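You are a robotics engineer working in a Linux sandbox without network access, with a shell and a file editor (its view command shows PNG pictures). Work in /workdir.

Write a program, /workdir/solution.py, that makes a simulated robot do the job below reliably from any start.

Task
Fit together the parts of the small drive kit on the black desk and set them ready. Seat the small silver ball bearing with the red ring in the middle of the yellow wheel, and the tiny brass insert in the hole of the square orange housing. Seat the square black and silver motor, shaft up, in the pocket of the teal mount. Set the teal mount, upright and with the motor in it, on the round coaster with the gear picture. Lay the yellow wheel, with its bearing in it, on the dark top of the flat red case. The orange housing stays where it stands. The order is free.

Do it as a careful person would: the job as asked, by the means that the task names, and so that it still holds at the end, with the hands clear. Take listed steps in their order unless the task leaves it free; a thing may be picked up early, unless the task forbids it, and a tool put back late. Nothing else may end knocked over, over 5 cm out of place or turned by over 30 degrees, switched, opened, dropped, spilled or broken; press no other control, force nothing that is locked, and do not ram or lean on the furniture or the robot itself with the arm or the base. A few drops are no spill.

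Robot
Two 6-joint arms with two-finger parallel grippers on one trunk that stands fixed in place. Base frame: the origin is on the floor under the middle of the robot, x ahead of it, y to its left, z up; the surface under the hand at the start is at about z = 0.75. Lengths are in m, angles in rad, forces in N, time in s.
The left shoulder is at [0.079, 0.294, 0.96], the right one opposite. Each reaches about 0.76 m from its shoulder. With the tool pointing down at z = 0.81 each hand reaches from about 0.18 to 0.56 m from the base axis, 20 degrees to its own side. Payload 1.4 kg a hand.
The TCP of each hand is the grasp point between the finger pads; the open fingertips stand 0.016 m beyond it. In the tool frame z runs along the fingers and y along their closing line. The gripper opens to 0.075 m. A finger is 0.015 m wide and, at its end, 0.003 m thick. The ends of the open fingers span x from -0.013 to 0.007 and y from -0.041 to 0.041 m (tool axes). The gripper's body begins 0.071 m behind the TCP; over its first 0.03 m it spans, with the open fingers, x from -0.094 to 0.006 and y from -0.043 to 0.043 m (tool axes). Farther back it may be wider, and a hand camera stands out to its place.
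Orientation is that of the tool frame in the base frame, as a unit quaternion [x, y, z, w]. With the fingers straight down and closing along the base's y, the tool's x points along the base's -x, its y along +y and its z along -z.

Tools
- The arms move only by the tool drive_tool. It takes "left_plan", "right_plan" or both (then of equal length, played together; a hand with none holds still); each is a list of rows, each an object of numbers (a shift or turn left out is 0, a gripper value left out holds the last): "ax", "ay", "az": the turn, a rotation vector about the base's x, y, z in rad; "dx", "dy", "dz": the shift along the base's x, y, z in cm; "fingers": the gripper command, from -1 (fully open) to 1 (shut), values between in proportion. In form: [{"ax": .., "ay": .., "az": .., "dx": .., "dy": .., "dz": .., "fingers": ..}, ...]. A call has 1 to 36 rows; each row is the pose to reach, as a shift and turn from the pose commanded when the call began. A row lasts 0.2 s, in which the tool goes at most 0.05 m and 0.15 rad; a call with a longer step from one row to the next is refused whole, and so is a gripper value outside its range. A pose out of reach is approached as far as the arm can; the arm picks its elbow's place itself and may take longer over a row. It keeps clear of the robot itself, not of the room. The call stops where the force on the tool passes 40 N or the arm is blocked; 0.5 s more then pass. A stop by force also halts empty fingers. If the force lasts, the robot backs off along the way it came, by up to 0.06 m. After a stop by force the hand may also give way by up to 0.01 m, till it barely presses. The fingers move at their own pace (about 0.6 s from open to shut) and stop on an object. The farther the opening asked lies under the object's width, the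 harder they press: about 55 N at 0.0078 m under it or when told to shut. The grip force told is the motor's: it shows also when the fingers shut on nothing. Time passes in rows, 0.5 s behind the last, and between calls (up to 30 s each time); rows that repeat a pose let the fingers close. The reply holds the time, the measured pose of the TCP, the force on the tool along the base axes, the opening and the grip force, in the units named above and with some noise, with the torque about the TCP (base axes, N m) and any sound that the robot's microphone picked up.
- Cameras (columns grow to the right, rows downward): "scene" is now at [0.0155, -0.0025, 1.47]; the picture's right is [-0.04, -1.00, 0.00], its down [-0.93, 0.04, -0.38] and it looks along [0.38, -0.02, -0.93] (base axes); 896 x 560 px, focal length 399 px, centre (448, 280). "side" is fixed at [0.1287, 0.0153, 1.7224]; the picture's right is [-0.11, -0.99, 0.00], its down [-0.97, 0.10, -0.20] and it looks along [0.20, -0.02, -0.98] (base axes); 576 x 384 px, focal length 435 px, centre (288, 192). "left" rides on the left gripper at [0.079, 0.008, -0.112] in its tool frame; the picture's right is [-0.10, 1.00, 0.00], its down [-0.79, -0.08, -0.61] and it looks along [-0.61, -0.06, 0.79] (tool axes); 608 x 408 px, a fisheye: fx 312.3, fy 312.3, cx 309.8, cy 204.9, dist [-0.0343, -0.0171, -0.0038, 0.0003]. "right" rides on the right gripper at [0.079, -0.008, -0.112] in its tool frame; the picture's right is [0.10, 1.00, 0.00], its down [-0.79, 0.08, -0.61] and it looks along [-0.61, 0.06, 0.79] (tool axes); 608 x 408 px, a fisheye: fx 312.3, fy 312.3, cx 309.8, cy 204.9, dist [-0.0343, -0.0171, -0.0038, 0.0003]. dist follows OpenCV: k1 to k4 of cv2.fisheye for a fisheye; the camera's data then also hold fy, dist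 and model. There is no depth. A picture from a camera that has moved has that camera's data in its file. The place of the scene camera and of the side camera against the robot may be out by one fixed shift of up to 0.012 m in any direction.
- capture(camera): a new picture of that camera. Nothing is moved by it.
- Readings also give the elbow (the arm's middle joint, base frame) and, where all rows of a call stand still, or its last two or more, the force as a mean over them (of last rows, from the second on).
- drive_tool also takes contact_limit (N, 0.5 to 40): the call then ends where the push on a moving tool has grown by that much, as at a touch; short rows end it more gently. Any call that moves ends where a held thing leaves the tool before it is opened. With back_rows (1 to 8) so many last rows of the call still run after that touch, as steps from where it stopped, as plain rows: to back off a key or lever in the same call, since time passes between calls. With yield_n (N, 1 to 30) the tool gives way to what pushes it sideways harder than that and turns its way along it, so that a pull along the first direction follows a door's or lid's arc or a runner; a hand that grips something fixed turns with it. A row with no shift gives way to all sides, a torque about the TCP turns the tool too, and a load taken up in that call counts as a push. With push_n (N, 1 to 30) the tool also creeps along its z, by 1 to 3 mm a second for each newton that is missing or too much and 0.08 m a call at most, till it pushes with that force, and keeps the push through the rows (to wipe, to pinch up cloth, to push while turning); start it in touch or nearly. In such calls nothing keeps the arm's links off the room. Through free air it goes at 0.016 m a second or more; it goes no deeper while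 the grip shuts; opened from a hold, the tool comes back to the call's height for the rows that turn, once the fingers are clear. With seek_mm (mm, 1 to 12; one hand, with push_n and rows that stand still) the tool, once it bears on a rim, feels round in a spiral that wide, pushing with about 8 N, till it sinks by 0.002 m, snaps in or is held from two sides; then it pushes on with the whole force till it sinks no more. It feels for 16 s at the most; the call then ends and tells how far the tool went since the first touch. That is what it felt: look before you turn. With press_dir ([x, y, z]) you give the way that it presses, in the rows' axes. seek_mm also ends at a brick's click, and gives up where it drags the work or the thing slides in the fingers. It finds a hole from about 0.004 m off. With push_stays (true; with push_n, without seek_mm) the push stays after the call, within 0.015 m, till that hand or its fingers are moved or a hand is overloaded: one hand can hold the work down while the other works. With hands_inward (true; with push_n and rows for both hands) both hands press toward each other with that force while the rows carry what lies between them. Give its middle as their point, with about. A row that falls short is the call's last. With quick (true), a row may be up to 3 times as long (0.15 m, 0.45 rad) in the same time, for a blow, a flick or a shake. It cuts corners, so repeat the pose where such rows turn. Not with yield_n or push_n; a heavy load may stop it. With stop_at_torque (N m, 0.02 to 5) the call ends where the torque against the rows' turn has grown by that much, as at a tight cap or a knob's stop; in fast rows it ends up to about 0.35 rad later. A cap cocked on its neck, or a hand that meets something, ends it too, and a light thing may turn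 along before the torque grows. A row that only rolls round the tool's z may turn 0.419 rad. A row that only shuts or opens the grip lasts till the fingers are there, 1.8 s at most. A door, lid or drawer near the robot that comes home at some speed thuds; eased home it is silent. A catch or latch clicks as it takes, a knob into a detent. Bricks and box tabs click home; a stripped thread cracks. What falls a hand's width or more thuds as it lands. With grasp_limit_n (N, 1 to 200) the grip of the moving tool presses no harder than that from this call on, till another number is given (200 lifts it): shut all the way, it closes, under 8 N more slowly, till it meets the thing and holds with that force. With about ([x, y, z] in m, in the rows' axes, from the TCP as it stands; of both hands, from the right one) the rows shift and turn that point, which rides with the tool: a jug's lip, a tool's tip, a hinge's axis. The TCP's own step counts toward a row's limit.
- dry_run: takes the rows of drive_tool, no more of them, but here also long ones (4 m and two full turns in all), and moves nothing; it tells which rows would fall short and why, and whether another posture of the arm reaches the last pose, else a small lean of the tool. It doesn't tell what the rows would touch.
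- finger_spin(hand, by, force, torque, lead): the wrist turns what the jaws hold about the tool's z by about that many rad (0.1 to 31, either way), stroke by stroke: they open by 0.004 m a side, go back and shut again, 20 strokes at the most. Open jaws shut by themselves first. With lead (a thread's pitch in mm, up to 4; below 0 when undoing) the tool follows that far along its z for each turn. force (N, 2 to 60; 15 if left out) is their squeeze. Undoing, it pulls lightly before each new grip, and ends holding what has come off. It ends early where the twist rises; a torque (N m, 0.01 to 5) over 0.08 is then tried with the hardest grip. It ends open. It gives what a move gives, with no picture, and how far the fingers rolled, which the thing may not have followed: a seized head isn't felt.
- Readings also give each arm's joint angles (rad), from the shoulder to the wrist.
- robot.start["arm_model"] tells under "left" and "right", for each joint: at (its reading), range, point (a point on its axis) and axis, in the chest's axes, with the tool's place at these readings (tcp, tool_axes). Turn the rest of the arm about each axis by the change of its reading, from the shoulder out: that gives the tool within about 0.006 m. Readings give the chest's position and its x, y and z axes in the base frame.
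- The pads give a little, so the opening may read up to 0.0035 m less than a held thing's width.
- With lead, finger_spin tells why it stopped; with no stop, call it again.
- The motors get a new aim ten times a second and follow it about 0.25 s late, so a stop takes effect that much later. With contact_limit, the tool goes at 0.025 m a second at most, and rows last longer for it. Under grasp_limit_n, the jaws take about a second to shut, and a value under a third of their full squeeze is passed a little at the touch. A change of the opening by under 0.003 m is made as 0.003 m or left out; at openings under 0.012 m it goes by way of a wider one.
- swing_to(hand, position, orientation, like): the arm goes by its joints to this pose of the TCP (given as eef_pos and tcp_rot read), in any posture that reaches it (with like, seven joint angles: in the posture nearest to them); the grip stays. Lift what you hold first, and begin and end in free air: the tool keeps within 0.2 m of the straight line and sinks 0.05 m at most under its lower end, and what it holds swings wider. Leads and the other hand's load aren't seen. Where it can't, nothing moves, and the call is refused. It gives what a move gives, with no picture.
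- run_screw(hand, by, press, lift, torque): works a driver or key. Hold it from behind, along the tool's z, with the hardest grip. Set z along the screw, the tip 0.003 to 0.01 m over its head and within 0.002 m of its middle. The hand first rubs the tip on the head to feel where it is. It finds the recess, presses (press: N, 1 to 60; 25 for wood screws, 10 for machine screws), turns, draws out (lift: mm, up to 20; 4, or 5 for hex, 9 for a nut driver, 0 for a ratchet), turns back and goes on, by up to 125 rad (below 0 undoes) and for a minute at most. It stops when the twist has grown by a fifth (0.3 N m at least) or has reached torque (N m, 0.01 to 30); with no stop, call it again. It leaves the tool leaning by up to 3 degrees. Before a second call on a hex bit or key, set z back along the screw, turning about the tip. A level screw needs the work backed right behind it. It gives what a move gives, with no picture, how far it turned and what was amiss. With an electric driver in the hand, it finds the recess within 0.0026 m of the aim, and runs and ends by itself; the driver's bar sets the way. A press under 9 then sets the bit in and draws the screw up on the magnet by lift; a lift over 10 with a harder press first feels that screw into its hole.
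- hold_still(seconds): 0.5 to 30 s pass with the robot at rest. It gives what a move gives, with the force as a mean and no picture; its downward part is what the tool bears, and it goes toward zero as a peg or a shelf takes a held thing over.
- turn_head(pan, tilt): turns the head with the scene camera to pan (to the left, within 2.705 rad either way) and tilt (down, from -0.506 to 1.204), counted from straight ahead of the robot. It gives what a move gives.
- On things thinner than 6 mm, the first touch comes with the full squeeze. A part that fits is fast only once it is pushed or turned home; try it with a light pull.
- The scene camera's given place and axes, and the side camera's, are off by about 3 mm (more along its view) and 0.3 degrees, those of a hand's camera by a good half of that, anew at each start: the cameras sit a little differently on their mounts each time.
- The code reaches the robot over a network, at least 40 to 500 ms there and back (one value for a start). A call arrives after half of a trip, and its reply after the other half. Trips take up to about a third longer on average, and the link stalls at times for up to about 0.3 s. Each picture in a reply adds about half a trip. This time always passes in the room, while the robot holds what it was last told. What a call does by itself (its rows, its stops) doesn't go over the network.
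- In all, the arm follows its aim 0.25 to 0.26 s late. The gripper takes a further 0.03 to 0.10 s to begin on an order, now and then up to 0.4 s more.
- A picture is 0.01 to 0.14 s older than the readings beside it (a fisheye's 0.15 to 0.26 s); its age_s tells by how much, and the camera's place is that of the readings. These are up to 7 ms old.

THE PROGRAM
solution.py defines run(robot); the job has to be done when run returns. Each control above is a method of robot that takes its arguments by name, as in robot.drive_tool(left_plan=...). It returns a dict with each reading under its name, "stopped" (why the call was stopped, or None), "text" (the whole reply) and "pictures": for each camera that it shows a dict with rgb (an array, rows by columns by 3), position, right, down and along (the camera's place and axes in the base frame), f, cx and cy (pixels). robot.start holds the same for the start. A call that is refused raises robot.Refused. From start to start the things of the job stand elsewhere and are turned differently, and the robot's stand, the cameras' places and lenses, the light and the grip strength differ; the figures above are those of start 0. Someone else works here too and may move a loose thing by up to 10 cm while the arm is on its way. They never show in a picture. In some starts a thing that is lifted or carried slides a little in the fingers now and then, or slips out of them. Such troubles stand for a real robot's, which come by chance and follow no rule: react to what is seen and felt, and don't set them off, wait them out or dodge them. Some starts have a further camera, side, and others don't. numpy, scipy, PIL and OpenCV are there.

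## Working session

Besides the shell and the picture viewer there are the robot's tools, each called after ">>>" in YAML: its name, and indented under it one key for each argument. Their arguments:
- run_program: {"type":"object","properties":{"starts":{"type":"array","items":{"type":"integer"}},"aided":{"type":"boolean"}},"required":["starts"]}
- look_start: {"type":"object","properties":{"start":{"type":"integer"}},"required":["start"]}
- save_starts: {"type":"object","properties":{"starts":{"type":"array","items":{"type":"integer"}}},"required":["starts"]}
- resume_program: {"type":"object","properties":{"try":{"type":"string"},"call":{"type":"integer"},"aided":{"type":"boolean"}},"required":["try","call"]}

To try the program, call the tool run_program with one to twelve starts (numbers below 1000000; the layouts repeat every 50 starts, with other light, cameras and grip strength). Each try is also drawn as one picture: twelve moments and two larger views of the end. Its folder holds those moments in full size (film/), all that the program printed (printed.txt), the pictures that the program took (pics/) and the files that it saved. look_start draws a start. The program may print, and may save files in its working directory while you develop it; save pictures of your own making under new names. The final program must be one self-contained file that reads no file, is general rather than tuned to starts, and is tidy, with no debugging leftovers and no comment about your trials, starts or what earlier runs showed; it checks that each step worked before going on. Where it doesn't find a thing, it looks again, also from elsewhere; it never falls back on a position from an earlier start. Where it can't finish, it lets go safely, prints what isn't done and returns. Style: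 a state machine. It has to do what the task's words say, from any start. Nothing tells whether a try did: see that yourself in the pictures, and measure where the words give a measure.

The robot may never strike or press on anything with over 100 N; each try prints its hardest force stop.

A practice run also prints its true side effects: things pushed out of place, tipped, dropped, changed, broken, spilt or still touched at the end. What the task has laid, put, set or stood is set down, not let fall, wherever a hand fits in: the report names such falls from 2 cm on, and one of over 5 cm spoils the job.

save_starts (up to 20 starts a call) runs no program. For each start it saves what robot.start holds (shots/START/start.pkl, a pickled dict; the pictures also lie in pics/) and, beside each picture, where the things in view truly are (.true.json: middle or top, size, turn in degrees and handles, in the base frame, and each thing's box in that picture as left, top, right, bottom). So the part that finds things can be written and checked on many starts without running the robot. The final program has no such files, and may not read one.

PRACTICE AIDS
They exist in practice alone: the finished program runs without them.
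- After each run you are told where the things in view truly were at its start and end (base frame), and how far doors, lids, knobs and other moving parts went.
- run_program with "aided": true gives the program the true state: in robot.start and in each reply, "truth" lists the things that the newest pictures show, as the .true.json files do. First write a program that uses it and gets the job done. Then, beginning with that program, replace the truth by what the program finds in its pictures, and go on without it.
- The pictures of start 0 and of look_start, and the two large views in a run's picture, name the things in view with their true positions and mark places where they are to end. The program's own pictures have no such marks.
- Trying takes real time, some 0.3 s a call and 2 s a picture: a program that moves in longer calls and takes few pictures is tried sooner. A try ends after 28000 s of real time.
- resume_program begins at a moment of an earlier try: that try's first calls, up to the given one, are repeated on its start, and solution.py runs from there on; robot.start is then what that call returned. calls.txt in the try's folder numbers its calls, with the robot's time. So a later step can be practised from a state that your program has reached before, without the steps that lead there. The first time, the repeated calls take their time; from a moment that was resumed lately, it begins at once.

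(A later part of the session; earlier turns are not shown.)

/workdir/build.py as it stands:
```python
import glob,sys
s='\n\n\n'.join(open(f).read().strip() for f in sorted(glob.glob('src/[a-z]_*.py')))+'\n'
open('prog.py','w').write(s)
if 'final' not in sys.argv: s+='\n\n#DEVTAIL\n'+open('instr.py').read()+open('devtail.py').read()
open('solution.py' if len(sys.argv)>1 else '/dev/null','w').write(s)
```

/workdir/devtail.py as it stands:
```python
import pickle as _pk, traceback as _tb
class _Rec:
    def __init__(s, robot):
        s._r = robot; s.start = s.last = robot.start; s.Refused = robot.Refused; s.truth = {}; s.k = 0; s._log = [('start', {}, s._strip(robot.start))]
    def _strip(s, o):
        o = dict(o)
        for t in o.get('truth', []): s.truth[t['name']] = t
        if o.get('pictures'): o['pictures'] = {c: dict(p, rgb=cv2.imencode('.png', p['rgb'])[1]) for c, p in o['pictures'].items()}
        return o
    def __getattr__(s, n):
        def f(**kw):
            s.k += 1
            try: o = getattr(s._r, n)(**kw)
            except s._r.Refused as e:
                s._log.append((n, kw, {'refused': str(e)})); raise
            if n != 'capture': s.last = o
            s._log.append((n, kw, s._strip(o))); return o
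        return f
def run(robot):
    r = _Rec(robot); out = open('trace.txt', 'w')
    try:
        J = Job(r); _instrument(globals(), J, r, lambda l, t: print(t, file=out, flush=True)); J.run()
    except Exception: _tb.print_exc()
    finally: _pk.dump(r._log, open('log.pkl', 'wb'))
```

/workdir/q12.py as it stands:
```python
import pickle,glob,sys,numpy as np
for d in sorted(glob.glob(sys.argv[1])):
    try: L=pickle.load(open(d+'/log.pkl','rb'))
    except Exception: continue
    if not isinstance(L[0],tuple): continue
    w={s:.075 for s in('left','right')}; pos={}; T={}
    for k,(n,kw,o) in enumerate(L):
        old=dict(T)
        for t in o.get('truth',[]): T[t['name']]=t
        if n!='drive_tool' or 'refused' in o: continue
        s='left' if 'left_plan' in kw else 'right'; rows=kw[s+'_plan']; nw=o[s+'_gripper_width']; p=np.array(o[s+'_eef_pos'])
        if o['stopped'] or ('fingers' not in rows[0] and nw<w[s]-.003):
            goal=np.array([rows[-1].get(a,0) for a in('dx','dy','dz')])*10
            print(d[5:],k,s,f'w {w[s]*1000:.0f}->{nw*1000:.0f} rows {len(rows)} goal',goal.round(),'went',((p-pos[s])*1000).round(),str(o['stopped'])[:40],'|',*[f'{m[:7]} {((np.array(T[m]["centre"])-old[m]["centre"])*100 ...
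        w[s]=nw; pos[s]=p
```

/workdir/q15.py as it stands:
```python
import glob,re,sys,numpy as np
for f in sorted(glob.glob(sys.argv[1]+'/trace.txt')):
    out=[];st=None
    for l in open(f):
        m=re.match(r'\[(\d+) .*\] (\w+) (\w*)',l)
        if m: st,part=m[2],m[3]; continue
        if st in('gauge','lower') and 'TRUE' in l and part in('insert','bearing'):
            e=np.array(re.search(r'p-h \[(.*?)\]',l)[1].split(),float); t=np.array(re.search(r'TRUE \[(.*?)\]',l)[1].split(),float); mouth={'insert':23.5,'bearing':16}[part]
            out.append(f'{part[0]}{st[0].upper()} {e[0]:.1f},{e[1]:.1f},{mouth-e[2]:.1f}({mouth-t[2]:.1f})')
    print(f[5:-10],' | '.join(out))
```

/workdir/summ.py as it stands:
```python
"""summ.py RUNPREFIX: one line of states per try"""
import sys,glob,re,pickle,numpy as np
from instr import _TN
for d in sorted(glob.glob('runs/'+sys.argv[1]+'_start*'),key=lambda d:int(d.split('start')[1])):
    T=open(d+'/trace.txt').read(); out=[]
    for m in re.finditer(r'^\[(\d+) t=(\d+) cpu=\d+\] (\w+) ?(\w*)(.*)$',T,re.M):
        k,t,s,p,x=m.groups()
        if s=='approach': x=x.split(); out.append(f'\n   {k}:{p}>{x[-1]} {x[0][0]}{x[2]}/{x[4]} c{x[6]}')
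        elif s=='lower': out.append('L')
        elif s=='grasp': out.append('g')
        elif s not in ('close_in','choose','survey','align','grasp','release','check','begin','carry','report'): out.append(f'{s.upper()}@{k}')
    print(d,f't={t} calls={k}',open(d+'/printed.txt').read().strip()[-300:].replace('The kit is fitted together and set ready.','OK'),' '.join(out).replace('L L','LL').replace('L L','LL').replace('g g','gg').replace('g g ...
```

>>> run_program:
  starts: [51,60,62,64,71,73,74,75]
  aided: true

```text
start 51: the program ran to its end; ended at 378 s after 280 calls; force stops 0; side effects: none; picture: runs/031_start51/film.png
truly, at the start (base frame, m): ball bearing middle [0.381, 0.158, 0.753], turned -143.0 degrees; idler wheel middle [0.341, 0.227, 0.758], turned -157.0 degrees; threaded insert middle [0.473, 0.23, 0.754], turned 56.0 degrees; sensor housing middle [0.439, 0.089, 0.762], turned -99.0 degrees; stepper motor middle [0.514, -0.122, 0.78], turned 21.0 degrees; motor mount middle [0.327, -0.011, 0.762], turned -33.0 degrees; coaster middle [0.504, -0.025, 0.754], turned 100.0 degrees; memory card case middle [0.572, 0.115, 0.76], turned 3.0 degrees; mouse mat middle [0.482, 0.47, 0.751], turned -48.0 degrees; computer mouse middle [0.52, 0.51, 0.771], turned -40.0 degrees; moon lamp middle [0.735, -0.085, 0.893], turned -60.0 degrees; marker pen middle [0.728, 0.127, 0.845], turned 0.0 degrees
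truly, at the end (base frame, m): ball bearing middle [0.574, 0.115, 0.786], turned -156.0 degrees; idler wheel middle [0.574, 0.114, 0.778], turned 175.0 degrees; threaded insert middle [0.438, 0.09, 0.774], turned 41.0 degrees; sensor housing middle [0.439, 0.089, 0.762], turned -99.0 degrees; stepper motor middle [0.506, -0.024, 0.793], turned 120.0 degrees; motor mount middle [0.506, -0.024, 0.77], turned 30.0 degrees; coaster middle [0.504, -0.025, 0.754], turned 100.0 degrees; memory card case middle [0.572, 0.115, 0.76], turned 3.0 degrees; mouse mat middle [0.482, 0.47, 0.751], turned -48.0 degrees; computer mouse middle [0.52, 0.51, 0.771], turned -40.0 degrees; small printer print head middle [0.56, -0.455, 0.778], slid to 0.0 (shut -0.135, open 0.005); small printer arm middle [0.581, -0.46, 0.777], slid to -0.0003 (shut -0.112, open 0.08); keyboard enter key middle [0.292, 0.758, 0.772], slid to -0.0 (shut 0.0, open 0.002); keyboard escape key middle [0.318, 0.788, 0.772], slid to -0.0 (shut 0.0, open 0.002); round sign middle [0.5, -0.385, 0.626], turned -90.0 degrees; small printer start button middle [0.46, -0.498, 0.604], slid to -0.0 (shut 0.0, open 0.002)
truly, parts that move: keyboard enter key slides from 0 (shut) to 2 (open) mm: -0 at the start, -0 to -0 on the way, -0 at the end; keyboard escape key slides from 0 (shut) to 2 (open) mm: -0 at the start, -0 to -0 on the way, -0 at the end; wide monitor power button slides from 0 (shut) to 2 (open) mm: -0 at the start, -0 to -0 on the way, -0 at the end; small printer print head slides from -135 (shut) to 5 (open) mm: 0 at the start, 0 to 0 on the way, 0 at the end; small printer arm slides from -112 (shut) to 80 (open) mm: -0.3 at the start, -0.3 to -0.3 on the way, -0.3 at the end; small printer start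 button slides from 0 (shut) to 2 (open) mm: -0 at the start, -0 to -0 on the way, -0 at the end; upright monitor power button slides from 0 (shut) to 2 (open) mm: -0 at the start, -0 to -0 on the way, -0 at the end; moon lamp power button slides from 0 (shut) to 2 (open) mm: -0 at the start, -0 to -0 on the way, -0 at the end
The kit is fitted together and set ready.

start 60: the program ran to its end; ended at 297 s after 226 calls; force stops 0; side effects: none; picture: runs/031_start60/film.png
truly, at the start (base frame, m): ball bearing middle [0.439, 0.159, 0.753], turned 109.0 degrees; idler wheel middle [0.333, 0.166, 0.758], turned 49.0 degrees; sensor housing middle [0.447, 0.094, 0.762], turned -85.0 degrees; stepper motor middle [0.446, -0.138, 0.78], turned -125.0 degrees; motor mount middle [0.335, -0.047, 0.762], turned -59.0 degrees; coaster middle [0.517, -0.028, 0.754], turned -85.0 degrees; memory card case middle [0.579, 0.11, 0.76], turned -164.0 degrees; keyboard enter key middle [0.292, 0.708, 0.772], slid to -0.0 (shut 0.0, open 0.002); keyboard escape key middle [0.318, 0.738, 0.772], slid to -0.0 (shut 0.0, open 0.002); mouse mat middle [0.482, 0.42, 0.751], turned -48.0 degrees; computer mouse middle [0.52, 0.46, 0.771], turned -40.0 degrees; keyboard middle [0.222, 0.76, 0.762], turned -41.0 degrees; keyboard space key middle [0.15, 0.769, 0.772], slid to -0.0 (shut 0.0, open 0.002); moon lamp middle [0.735, -0.135, 0.893], turned -60.0 degrees; wide monitor power button middle [0.647, 0.571, 0.924], slid to -0.0 (shut 0.0, open 0.002)
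truly, at the end (base frame, m): ball bearing middle [0.582, 0.109, 0.786], turned 95.0 degrees; idler wheel middle [0.583, 0.11, 0.778], turned 80.0 degrees; threaded insert middle [0.448, 0.093, 0.774], turned 7.0 degrees; sensor housing middle [0.448, 0.095, 0.762], turned -85.0 degrees; stepper motor middle [0.52, -0.028, 0.793], turned 121.0 degrees; motor mount middle [0.519, -0.028, 0.77], turned -149.0 degrees; coaster middle [0.517, -0.028, 0.754], turned -84.0 degrees; memory card case middle [0.579, 0.11, 0.76], turned -164.0 degrees; mouse mat middle [0.482, 0.42, 0.751], turned -48.0 degrees; computer mouse middle [0.52, 0.46, 0.771], turned -40.0 degrees; keyboard enter key middle [0.292, 0.708, 0.772], slid to -0.0 (shut 0.0, open 0.002); small printer print head middle [0.56, -0.505, 0.778], slid to 0.0 (shut -0.135, open 0.005); keyboard escape key middle [0.318, 0.738, 0.772], slid to -0.0 (shut 0.0, open 0.002); small printer arm middle [0.581, -0.51, 0.777], slid to -0.0003 (shut -0.112, open 0.08); keyboard middle [0.222, 0.76, 0.762], turned -41.0 degrees; keyboard space key middle [0.15, 0.769, 0.772], slid to -0.0 (shut 0.0, open 0.002)
truly, parts that move: keyboard enter key slides from 0 (shut) to 2 (open) mm: -0 at the start, -0 to -0 on the way, -0 at the end; keyboard escape key slides from 0 (shut) to 2 (open) mm: -0 at the start, -0 to -0 on the way, -0 at the end; keyboard space key slides from 0 (shut) to 2 (open) mm: -0 at the start, -0 to -0 on the way, -0 at the end; wide monitor power button slides from 0 (shut) to 2 (open) mm: -0 at the start, -0 to -0 on the way, -0 at the end; small printer print head slides from -135 (shut) to 5 (open) mm: 0 at the start, 0 to 0 on the way, 0 at the end; small printer arm slides from -112 (shut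) to 80 (open) mm: -0.3 at the start, -0.3 to -0.3 on the way, -0.3 at the end; moon lamp power button slides from 0 (shut) to 2 (open) mm: -0 at the start, -0 to -0 on the way, -0 at the end; upright monitor power button slides from 0 (shut) to 2 (open) mm: -0 at the start, -0 to -0 on the way, -0 at the end
The kit is fitted together and set ready.

start 62: the program ran to its end; ended at 331 s after 211 calls; force stops 0; side effects: none; picture: runs/031_start62/film.png
truly, at the start (base frame, m): ball bearing middle [0.452, -0.093, 0.753], turned 7.0 degrees; idler wheel middle [0.355, 0.058, 0.758], turned 167.0 degrees; threaded insert middle [0.44, 0.08, 0.754], turned -152.0 degrees; sensor housing middle [0.408, -0.025, 0.762], turned 27.0 degrees; stepper motor middle [0.362, -0.116, 0.78], turned 92.0 degrees; motor mount middle [0.443, -0.178, 0.762], turned 81.0 degrees; coaster middle [0.55, -0.12, 0.754], turned 0.0 degrees; memory card case middle [0.556, 0.028, 0.76], turned 156.0 degrees; mouse mat middle [0.482, 0.32, 0.751], turned -48.0 degrees; moon lamp power button middle [0.688, -0.262, 0.806], slid to -0.0 (shut 0.0, open 0.002); moon lamp middle [0.735, -0.235, 0.893], turned -60.0 degrees; computer mouse middle [0.52, 0.36, 0.771], turned -40.0 degrees; marker pen middle [0.728, -0.057, 0.835], turned 0.0 degrees; marker pen middle [0.728, -0.023, 0.845], turned 0.0 degrees; marker pen middle [0.762, -0.057, 0.84], turned 0.0 degrees; pen cup middle [0.745, -0.04, 0.802], turned 0.0 degrees
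truly, at the end (base frame, m): ball bearing middle [0.56, 0.029, 0.786], turned -6.0 degrees; idler wheel middle [0.559, 0.028, 0.778], turned -177.0 degrees; threaded insert middle [0.409, -0.026, 0.774], turned 118.0 degrees; sensor housing middle [0.409, -0.025, 0.762], turned 27.0 degrees; stepper motor middle [0.551, -0.119, 0.793], turned 16.0 degrees; motor mount middle [0.551, -0.118, 0.77], turned 16.0 degrees; coaster middle [0.55, -0.12, 0.754], turned 0.0 degrees; memory card case middle [0.556, 0.028, 0.76], turned 157.0 degrees; keyboard enter key middle [0.292, 0.608, 0.772], slid to -0.0 (shut 0.0, open 0.002); keyboard escape key middle [0.318, 0.638, 0.772], slid to -0.0 (shut 0.0, open 0.002); keyboard middle [0.222, 0.66, 0.762], turned -41.0 degrees; keyboard space key middle [0.15, 0.669, 0.772], slid to -0.0 (shut 0.0, open 0.002); mouse mat middle [0.482, 0.32, 0.751], turned -48.0 degrees; computer mouse middle [0.52, 0.36, 0.771], turned -40.0 degrees; keyboard shift key middle [0.083, 0.728, 0.772], slid to -0.0 (shut 0.0, open 0.002); wide monitor power button middle [0.647, 0.471, 0.924], slid to -0.0 (shut 0.0, open 0.002)
truly, parts that move: moon lamp power button slides from 0 (shut) to 2 (open) mm: -0 at the start, -0 to -0 on the way, -0 at the end; keyboard space key slides from 0 (shut) to 2 (open) mm: -0 at the start, -0 to -0 on the way, -0 at the end; keyboard shift key slides from 0 (shut) to 2 (open) mm: -0 at the start, -0 to -0 on the way, -0 at the end; wide monitor power button slides from 0 (shut) to 2 (open) mm: -0 at the start, -0 to -0 on the way, -0 at the end; small printer print head slides from -135 (shut) to 5 (open) mm: 0 at the start, 0 to 0 on the way, 0 at the end; small printer arm slides from -112 (shut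) to 80 (open) mm: -0.3 at the start, -0.3 to -0.3 on the way, -0.3 at the end; keyboard enter key slides from 0 (shut) to 2 (open) mm: -0 at the start, -0 to -0 on the way, -0 at the end; keyboard escape key slides from 0 (shut) to 2 (open) mm: -0 at the start, -0 to -0 on the way, -0 at the end
The kit is fitted together and set ready.

start 64: the program ran to its end; ended at 274 s after 213 calls; force stops 0; side effects: none; picture: runs/031_start64/film.png
truly, at the start (base frame, m): ball bearing middle [0.463, 0.175, 0.753], turned -147.0 degrees; idler wheel middle [0.333, 0.028, 0.758], turned -41.0 degrees; threaded insert middle [0.383, 0.12, 0.754], turned 54.0 degrees; sensor housing middle [0.316, 0.143, 0.762], turned -87.0 degrees; stepper motor middle [0.342, -0.172, 0.78], turned -84.0 degrees; motor mount middle [0.435, -0.073, 0.762], turned 23.0 degrees; coaster middle [0.55, -0.02, 0.754], turned 0.0 degrees; memory card case middle [0.594, 0.134, 0.76], turned 59.0 degrees; keyboard enter key middle [0.292, 0.708, 0.772], slid to -0.0 (shut 0.0, open 0.002); mouse mat middle [0.482, 0.42, 0.751], turned -48.0 degrees; computer mouse middle [0.52, 0.46, 0.771], turned -40.0 degrees; keyboard escape key middle [0.318, 0.738, 0.772], slid to -0.0 (shut 0.0, open 0.002); keyboard middle [0.222, 0.76, 0.762], turned -41.0 degrees; keyboard space key middle [0.15, 0.769, 0.772], slid to -0.0 (shut 0.0, open 0.002); wide monitor power button middle [0.647, 0.571, 0.924], slid to -0.0 (shut 0.0, open 0.002); keyboard shift key middle [0.083, 0.828, 0.772], slid to -0.0 (shut 0.0, open 0.002)
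truly, at the end (base frame, m): ball bearing middle [0.597, 0.133, 0.786], turned -149.0 degrees; idler wheel middle [0.598, 0.134, 0.778], turned -13.0 degrees; threaded insert middle [0.316, 0.142, 0.774], turned 54.0 degrees; sensor housing middle [0.316, 0.143, 0.762], turned -87.0 degrees; stepper motor middle [0.553, -0.018, 0.793], turned -61.0 degrees; motor mount middle [0.554, -0.019, 0.77], turned 29.0 degrees; coaster middle [0.55, -0.02, 0.754], turned 0.0 degrees; memory card case middle [0.594, 0.134, 0.76], turned 59.0 degrees; mouse mat middle [0.482, 0.42, 0.751], turned -48.0 degrees; computer mouse middle [0.52, 0.46, 0.771], turned -40.0 degrees; keyboard enter key middle [0.292, 0.708, 0.772], slid to -0.0 (shut 0.0, open 0.002); small printer print head middle [0.56, -0.505, 0.778], slid to 0.0 (shut -0.135, open 0.005); keyboard escape key middle [0.318, 0.738, 0.772], slid to -0.0 (shut 0.0, open 0.002); small printer arm middle [0.581, -0.51, 0.777], slid to -0.0003 (shut -0.112, open 0.08); keyboard middle [0.222, 0.76, 0.762], turned -41.0 degrees; keyboard space key middle [0.15, 0.769, 0.772], slid to -0.0 (shut 0.0, open 0.002)
truly, parts that move: keyboard enter key slides from 0 (shut) to 2 (open) mm: -0 at the start, -0 to -0 on the way, -0 at the end; keyboard escape key slides from 0 (shut) to 2 (open) mm: -0 at the start, -0 to -0 on the way, -0 at the end; keyboard space key slides from 0 (shut) to 2 (open) mm: -0 at the start, -0 to -0 on the way, -0 at the end; wide monitor power button slides from 0 (shut) to 2 (open) mm: -0 at the start, -0 to -0 on the way, -0 at the end; keyboard shift key slides from 0 (shut) to 2 (open) mm: -0 at the start, -0 to -0 on the way, -0 at the end; small printer print head slides from -135 (shut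) to 5 (open) mm: 0 at the start, 0 to 0 on the way, 0 at the end; small printer arm slides from -112 (shut) to 80 (open) mm: -0.3 at the start, -0.3 to -0.3 on the way, -0.3 at the end; upright monitor power button slides from 0 (shut) to 2 (open) mm: -0 at the start, -0 to -0 on the way, -0 at the end
The kit is fitted together and set ready.

start 71: the program ran to its end; ended at 378 s after 225 calls; force stops 0; side effects: none; picture: runs/031_start71/film.png
truly, at the start (base frame, m): ball bearing middle [0.571, 0.138, 0.753], turned -71.0 degrees; idler wheel middle [0.366, 0.09, 0.758], turned 42.0 degrees; threaded insert middle [0.43, 0.137, 0.754], turned 128.0 degrees; sensor housing middle [0.42, -0.007, 0.762], turned 70.0 degrees; stepper motor middle [0.46, -0.106, 0.78], turned -155.0 degrees; motor mount middle [0.328, -0.084, 0.762], turned -109.0 degrees; coaster middle [0.55, -0.07, 0.754], turned 0.0 degrees; memory card case middle [0.573, 0.061, 0.76], turned -167.0 degrees; keyboard enter key middle [0.292, 0.658, 0.772], slid to -0.0 (shut 0.0, open 0.002); keyboard escape key middle [0.318, 0.688, 0.772], slid to -0.0 (shut 0.0, open 0.002); keyboard middle [0.222, 0.71, 0.762], turned -41.0 degrees; mouse mat middle [0.482, 0.37, 0.751], turned -48.0 degrees; computer mouse middle [0.52, 0.41, 0.771], turned -40.0 degrees; keyboard space key middle [0.15, 0.719, 0.772], slid to -0.0 (shut 0.0, open 0.002); wide monitor power button middle [0.647, 0.521, 0.924], slid to -0.0 (shut 0.0, open 0.002); keyboard shift key middle [0.083, 0.778, 0.772], slid to -0.0 (shut 0.0, open 0.002)
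truly, at the end (base frame, m): ball bearing middle [0.575, 0.06, 0.786], turned -85.0 degrees; idler wheel middle [0.576, 0.062, 0.778], turned 60.0 degrees; threaded insert middle [0.42, -0.006, 0.774], turned 157.0 degrees; sensor housing middle [0.42, -0.006, 0.762], turned 70.0 degrees; stepper motor middle [0.552, -0.069, 0.793], turned -150.0 degrees; motor mount middle [0.552, -0.069, 0.77], turned -150.0 degrees; coaster middle [0.55, -0.07, 0.754], turned 0.0 degrees; memory card case middle [0.573, 0.061, 0.76], turned -167.0 degrees; keyboard enter key middle [0.292, 0.658, 0.772], slid to -0.0 (shut 0.0, open 0.002); mouse mat middle [0.482, 0.37, 0.751], turned -48.0 degrees; computer mouse middle [0.52, 0.41, 0.771], turned -40.0 degrees; keyboard escape key middle [0.318, 0.688, 0.772], slid to -0.0 (shut 0.0, open 0.002); keyboard middle [0.222, 0.71, 0.762], turned -41.0 degrees; keyboard space key middle [0.15, 0.719, 0.772], slid to -0.0 (shut 0.0, open 0.002); small printer print head middle [0.56, -0.555, 0.778], slid to 0.0 (shut -0.135, open 0.005); small printer arm middle [0.581, -0.56, 0.777], slid to -0.0003 (shut -0.112, open 0.08)
truly, parts that move: keyboard enter key slides from 0 (shut) to 2 (open) mm: -0 at the start, -0 to -0 on the way, -0 at the end; keyboard escape key slides from 0 (shut) to 2 (open) mm: -0 at the start, -0 to -0 on the way, -0 at the end; keyboard space key slides from 0 (shut) to 2 (open) mm: -0 at the start, -0 to -0 on the way, -0 at the end; wide monitor power button slides from 0 (shut) to 2 (open) mm: -0 at the start, -0 to -0 on the way, -0 at the end; keyboard shift key slides from 0 (shut) to 2 (open) mm: -0 at the start, -0 to -0 on the way, -0 at the end; small printer print head slides from -135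 (shut) to 5 (open) mm: 0 at the start, 0 to 0 on the way, 0 at the end; upright monitor power button slides from 0 (shut) to 2 (open) mm: -0 at the start, -0 to -0 on the way, -0 at the end; moon lamp power button slides from 0 (shut) to 2 (open) mm: -0 at the start, -0 to -0 on the way, -0 at the end
The kit is fitted together and set ready.

start 73: the program ran to its end; ended at 314 s after 242 calls; force stops 0; side effects: none; picture: runs/031_start73/film.png
truly, at the start (base frame, m): ball bearing middle [0.441, 0.108, 0.753], turned 158.0 degrees; idler wheel middle [0.345, 0.112, 0.758], turned -30.0 degrees; threaded insert middle [0.47, 0.05, 0.754], turned 49.0 degrees; sensor housing middle [0.345, 0.023, 0.762], turned 170.0 degrees; stepper motor middle [0.398, -0.151, 0.78], turned -78.0 degrees; motor mount middle [0.373, -0.071, 0.762], turned 160.0 degrees; coaster middle [0.55, -0.07, 0.754], turned 0.0 degrees; memory card case middle [0.568, 0.061, 0.76], turned 138.0 degrees; keyboard enter key middle [0.292, 0.658, 0.772], slid to -0.0 (shut 0.0, open 0.002); keyboard escape key middle [0.318, 0.688, 0.772], slid to -0.0 (shut 0.0, open 0.002); mouse mat middle [0.482, 0.37, 0.751], turned -48.0 degrees; keyboard middle [0.222, 0.71, 0.762], turned -41.0 degrees; computer mouse middle [0.52, 0.41, 0.771], turned -40.0 degrees; keyboard space key middle [0.15, 0.719, 0.772], slid to -0.0 (shut 0.0, open 0.002); moon lamp middle [0.735, -0.185, 0.893], turned -60.0 degrees; wide monitor power button middle [0.647, 0.521, 0.924], slid to -0.0 (shut 0.0, open 0.002)
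truly, at the end (base frame, m): ball bearing middle [0.571, 0.061, 0.786], turned 173.0 degrees; idler wheel middle [0.571, 0.061, 0.778], turned -14.0 degrees; threaded insert middle [0.344, 0.022, 0.774], turned 66.0 degrees; sensor housing middle [0.345, 0.023, 0.762], turned 170.0 degrees; stepper motor middle [0.552, -0.07, 0.793], turned -60.0 degrees; motor mount middle [0.553, -0.071, 0.77], turned -150.0 degrees; coaster middle [0.55, -0.07, 0.754], turned 0.0 degrees; memory card case middle [0.568, 0.061, 0.76], turned 139.0 degrees; keyboard enter key middle [0.292, 0.658, 0.772], slid to -0.0 (shut 0.0, open 0.002); mouse mat middle [0.482, 0.37, 0.751], turned -48.0 degrees; computer mouse middle [0.52, 0.41, 0.771], turned -40.0 degrees; keyboard escape key middle [0.318, 0.688, 0.772], slid to -0.0 (shut 0.0, open 0.002); keyboard middle [0.222, 0.71, 0.762], turned -41.0 degrees; keyboard space key middle [0.15, 0.719, 0.772], slid to -0.0 (shut 0.0, open 0.002); small printer print head middle [0.56, -0.555, 0.778], slid to 0.0 (shut -0.135, open 0.005); small printer arm middle [0.581, -0.56, 0.777], slid to -0.0003 (shut -0.112, open 0.08)
truly, parts that move: keyboard enter key slides from 0 (shut) to 2 (open) mm: -0 at the start, -0 to -0 on the way, -0 at the end; keyboard escape key slides from 0 (shut) to 2 (open) mm: -0 at the start, -0 to -0 on the way, -0 at the end; keyboard space key slides from 0 (shut) to 2 (open) mm: -0 at the start, -0 to -0 on the way, -0 at the end; wide monitor power button slides from 0 (shut) to 2 (open) mm: -0 at the start, -0 to -0 on the way, -0 at the end; small printer print head slides from -135 (shut) to 5 (open) mm: 0 at the start, 0 to 0 on the way, 0 at the end; upright monitor power button slides from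 0 (shut) to 2 (open) mm: -0 at the start, -0 to -0 on the way, -0 at the end; moon lamp power button slides from 0 (shut) to 2 (open) mm: -0 at the start, -0 to -0 on the way, -0 at the end; small printer arm slides from -112 (shut) to 80 (open) mm: -0.3 at the start, -0.3 to -0.3 on the way, -0.3 at the end
The kit is fitted together and set ready.

start 74: the program ran to its end; ended at 295 s after 230 calls; force stops 0; side effects: none; picture: runs/031_start74/film.png
truly, at the start (base frame, m): ball bearing middle [0.476, 0.062, 0.753], turned 163.0 degrees; idler wheel middle [0.417, 0.094, 0.758], turned -126.0 degrees; threaded insert middle [0.429, -0.045, 0.754], turned 103.0 degrees; sensor housing middle [0.371, 0.0, 0.762], turned -29.0 degrees; stepper motor middle [0.385, -0.27, 0.78], turned -49.0 degrees; motor mount middle [0.446, -0.118, 0.762], turned -154.0 degrees; coaster middle [0.57, -0.051, 0.754], turned 93.0 degrees; memory card case middle [0.621, 0.082, 0.76], turned -20.0 degrees; mouse mat middle [0.532, 0.37, 0.751], turned -48.0 degrees; moon lamp middle [0.785, -0.185, 0.893], turned -60.0 degrees; computer mouse middle [0.57, 0.41, 0.771], turned -40.0 degrees
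truly, at the end (base frame, m): ball bearing middle [0.625, 0.081, 0.786], turned -105.0 degrees; idler wheel middle [0.626, 0.081, 0.778], turned -109.0 degrees; threaded insert middle [0.374, -0.002, 0.774], turned 117.0 degrees; sensor housing middle [0.373, -0.003, 0.762], turned -29.0 degrees; stepper motor middle [0.57, -0.05, 0.793], turned -61.0 degrees; motor mount middle [0.572, -0.05, 0.77], turned -151.0 degrees; coaster middle [0.571, -0.048, 0.754], turned 93.0 degrees; memory card case middle [0.621, 0.082, 0.76], turned -20.0 degrees; keyboard enter key middle [0.342, 0.658, 0.772], slid to -0.0 (shut 0.0, open 0.002); keyboard escape key middle [0.368, 0.688, 0.772], slid to -0.0 (shut 0.0, open 0.002); keyboard space key middle [0.2, 0.719, 0.772], slid to -0.0 (shut 0.0, open 0.002); keyboard middle [0.272, 0.71, 0.762], turned -41.0 degrees; mouse mat middle [0.532, 0.37, 0.751], turned -48.0 degrees; computer mouse middle [0.57, 0.41, 0.771], turned -40.0 degrees; keyboard shift key middle [0.133, 0.778, 0.772], slid to -0.0 (shut 0.0, open 0.002); small printer print head middle [0.61, -0.555, 0.778], slid to 0.0 (shut -0.135, open 0.005)
truly, parts that move: keyboard enter key slides from 0 (shut) to 2 (open) mm: -0 at the start, -0 to -0 on the way, -0 at the end; keyboard escape key slides from 0 (shut) to 2 (open) mm: -0 at the start, -0 to -0 on the way, -0 at the end; small printer print head slides from -135 (shut) to 5 (open) mm: 0 at the start, 0 to 0 on the way, 0 at the end; keyboard space key slides from 0 (shut) to 2 (open) mm: -0 at the start, -0 to -0 on the way, -0 at the end; moon lamp power button slides from 0 (shut) to 2 (open) mm: -0 at the start, -0 to -0 on the way, -0 at the end; upright monitor power button slides from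 0 (shut) to 2 (open) mm: -0 at the start, -0 to -0 on the way, -0 at the end; keyboard shift key slides from 0 (shut) to 2 (open) mm: -0 at the start, -0 to -0 on the way, -0 at the end; small printer bed slides from -10 (shut) to 120 (open) mm: -0 at the start, -0 to -0 on the way, -0 at the end
The kit is fitted together and set ready.

start 75: the program ran to its end; ended at 345 s after 265 calls; force stops 0; side effects: none; picture: runs/031_start75/film.png
truly, at the start (base frame, m): ball bearing middle [0.498, 0.22, 0.753], turned 28.0 degrees; idler wheel middle [0.385, 0.17, 0.758], turned -130.0 degrees; threaded insert middle [0.48, 0.131, 0.754], turned 143.0 degrees; sensor housing middle [0.439, 0.029, 0.762], turned 133.0 degrees; stepper motor middle [0.422, -0.127, 0.78], turned -50.0 degrees; motor mount middle [0.339, -0.034, 0.762], turned -170.0 degrees; coaster middle [0.55, 0.03, 0.754], turned 0.0 degrees; memory card case middle [0.593, 0.176, 0.76], turned 127.0 degrees; mouse mat middle [0.482, 0.47, 0.751], turned -48.0 degrees; computer mouse middle [0.52, 0.51, 0.771], turned -40.0 degrees; moon lamp middle [0.735, -0.085, 0.893], turned -60.0 degrees; marker pen middle [0.728, 0.127, 0.845], turned 0.0 degrees; marker pen middle [0.728, 0.093, 0.835], turned 0.0 degrees
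truly, at the end (base frame, m): ball bearing middle [0.594, 0.176, 0.786], turned 14.0 degrees; idler wheel middle [0.595, 0.176, 0.778], turned -143.0 degrees; threaded insert middle [0.439, 0.031, 0.774], turned 158.0 degrees; sensor housing middle [0.44, 0.031, 0.762], turned 133.0 degrees; stepper motor middle [0.55, 0.03, 0.793], turned -121.0 degrees; motor mount middle [0.551, 0.029, 0.77], turned 149.0 degrees; coaster middle [0.551, 0.03, 0.754], turned 0.0 degrees; memory card case middle [0.593, 0.176, 0.76], turned 127.0 degrees; mouse mat middle [0.482, 0.47, 0.751], turned -48.0 degrees; computer mouse middle [0.52, 0.51, 0.771], turned -40.0 degrees; small printer print head middle [0.56, -0.455, 0.778], slid to 0.0 (shut -0.135, open 0.005); small printer arm middle [0.581, -0.46, 0.777], slid to -0.0003 (shut -0.112, open 0.08); keyboard enter key middle [0.292, 0.758, 0.772], slid to -0.0 (shut 0.0, open 0.002); keyboard escape key middle [0.318, 0.788, 0.772], slid to -0.0 (shut 0.0, open 0.002); round sign middle [0.5, -0.385, 0.626], turned -90.0 degrees; small printer start button middle [0.46, -0.498, 0.604], slid to -0.0 (shut 0.0, open 0.002)
truly, parts that move: keyboard enter key slides from 0 (shut) to 2 (open) mm: -0 at the start, -0 to -0 on the way, -0 at the end; keyboard escape key slides from 0 (shut) to 2 (open) mm: -0 at the start, -0 to -0 on the way, -0 at the end; wide monitor power button slides from 0 (shut) to 2 (open) mm: -0 at the start, -0 to -0 on the way, -0 at the end; small printer print head slides from -135 (shut) to 5 (open) mm: 0 at the start, 0 to 0 on the way, 0 at the end; small printer arm slides from -112 (shut) to 80 (open) mm: -0.3 at the start, -0.3 to -0.3 on the way, -0.3 at the end; small printer start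 button slides from 0 (shut) to 2 (open) mm: -0 at the start, -0 to -0 on the way, -0 at the end; upright monitor power button slides from 0 (shut) to 2 (open) mm: -0 at the start, -0 to -0 on the way, -0 at the end; moon lamp power button slides from 0 (shut) to 2 (open) mm: -0 at the start, -0 to -0 on the way, -0 at the end
The kit is fitted together and set ready.
```

```bash
cd /workdir && export OMP_NUM_THREADS=1 OPENBLAS_NUM_THREADS=1; diff -rq src src_031; python summ.py 031 | tr -d '\n' | sed 's/runs\//\n/g; s/  */ /g; s/>housing//g; s/>wheel//g; s/>case//g; s/>coaster//g; s/motor>mount/motor/g; s/ c[01]\.[0-9]*//g; s/GAUGE@[0-9]*/G/g' | cut -c1-330; echo; timeout 200 python q15.py 'runs/031_*' | sed 's/[-0-9.]*,[-0-9.]*,//g' | cut -c1-220; timeout 100 python q12.py 'runs/031_*' | cut -c1-150
```

```text
031_start51 t=378 calls=280 OK 4:insert l0/-15 g G LLLL 79:bearing l0/-30 g G LL 132:motor r0/291 g RECOVER@148 SEEK@148 157:motor r8/51 g L 210:wheel l25/0 g L 243:mount r20/327 g L
031_start60 t=297 calls=226 OK 4:insert l0/-105 g G L 51:bearing l0/15 g G L 112:motor r0/54 g L 155:wheel l25/-45 g L 188:mount r20/121 g L
031_start62 t=330 calls=211 OK 4:insert l0/-30 g G L 54:bearing r0/30 g G L 103:motor r0/7 g L 144:wheel l30/-45 g L 176:mount r20/81 g L
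031_start64 t=274 calls=213 OK 4:insert l0/-30 g G L 52:bearing l0/-15 g G L 100:motor r0/7 g L 142:wheel l20/-45 g L 175:mount r25/23 g L
031_start71 t=378 calls=225 OK 4:insert l0/-15 g G LL 64:bearing l20/0 g G L 111:motor r0/25 g L 153:wheel l25/-45 g L 185:mount r20/71 g L
031_start73 t=314 calls=242 OK 4:insert l0/-105 SEEK@10 18:insert r0/30 g G L 67:bearing l0/-30 g G LL 128:motor r0/102 g L 172:wheel l25/-45 g L 204:mount r20/340 g L
031_start74 t=295 calls=230 OK 4:insert r0/30 g G L 53:bearing l0/-105 gg G L 113:motor r0/42 g LL 162:wheel l34/-45 g L 193:mount r25/27 g L
031_start75 t=344 calls=265 OK 4:insert l0/-15 gg G L 83:bearing l0/-15 gg G LL 151:motor r0/40 g L 193:wheel l20/0 g L 223:mount l25/10 g L

031_start51 iG 0.1(0.0) | iL 0.0(0.0) | iL 0.0(0.0) | iL -0.1(0.0) | iL 3.0(3.0) | bG 0.1(0.5) | bL -0.1(0.5) | bL 2.5(2.5)
031_start60 iG -0.1(0.0) | iL 3.3(3.0) | bG 1.2(0.5) | bL 2.5(2.5)
031_start62 iG 0.5(0.0) | iL 3.3(3.0) | bG 0.7(0.5) | bL 2.0(2.5)
031_start64 iG 0.2(0.0) | iL 3.2(3.0) | bG -0.3(0.5) | bL 2.7(2.5)
031_start71 iG 0.9(0.0) | iL 0.2(0.0) | iL 3.3(3.0) | bG 0.2(0.5) | bL 2.7(2.5)
031_start73 iG -0.1(0.0) | iL 3.2(3.0) | bG -0.1(0.5) | bL 0.4(0.5) | bL 2.8(2.5)
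031_start74 iG 1.0(0.0) | iL 3.4(3.0) | bG 0.5(0.5) | bL 2.6(2.5)
031_start75 iG 0.4(0.0) | iL 3.0(3.0) | bG -0.2(0.5) | bL 0.2(0.5) | bL 2.2(2.5)
031_start51 148 right w 42->0 rows 5 goal [-2. -1. 27.] went [ 1.  0. 33.] stopped in row 5 (right hand): the held  | motor m [0. 0. 0.] stepper [  5.
```

```bash
cd /workdir && export OMP_NUM_THREADS=1 OPENBLAS_NUM_THREADS=1 && diff -r src src_031 && echo same && python build.py final && grep -c DEVTAIL solution.py; python -m py_compile solution.py && wc solution.py
```

```text
same
0
 1793 10907 90037 solution.py
```

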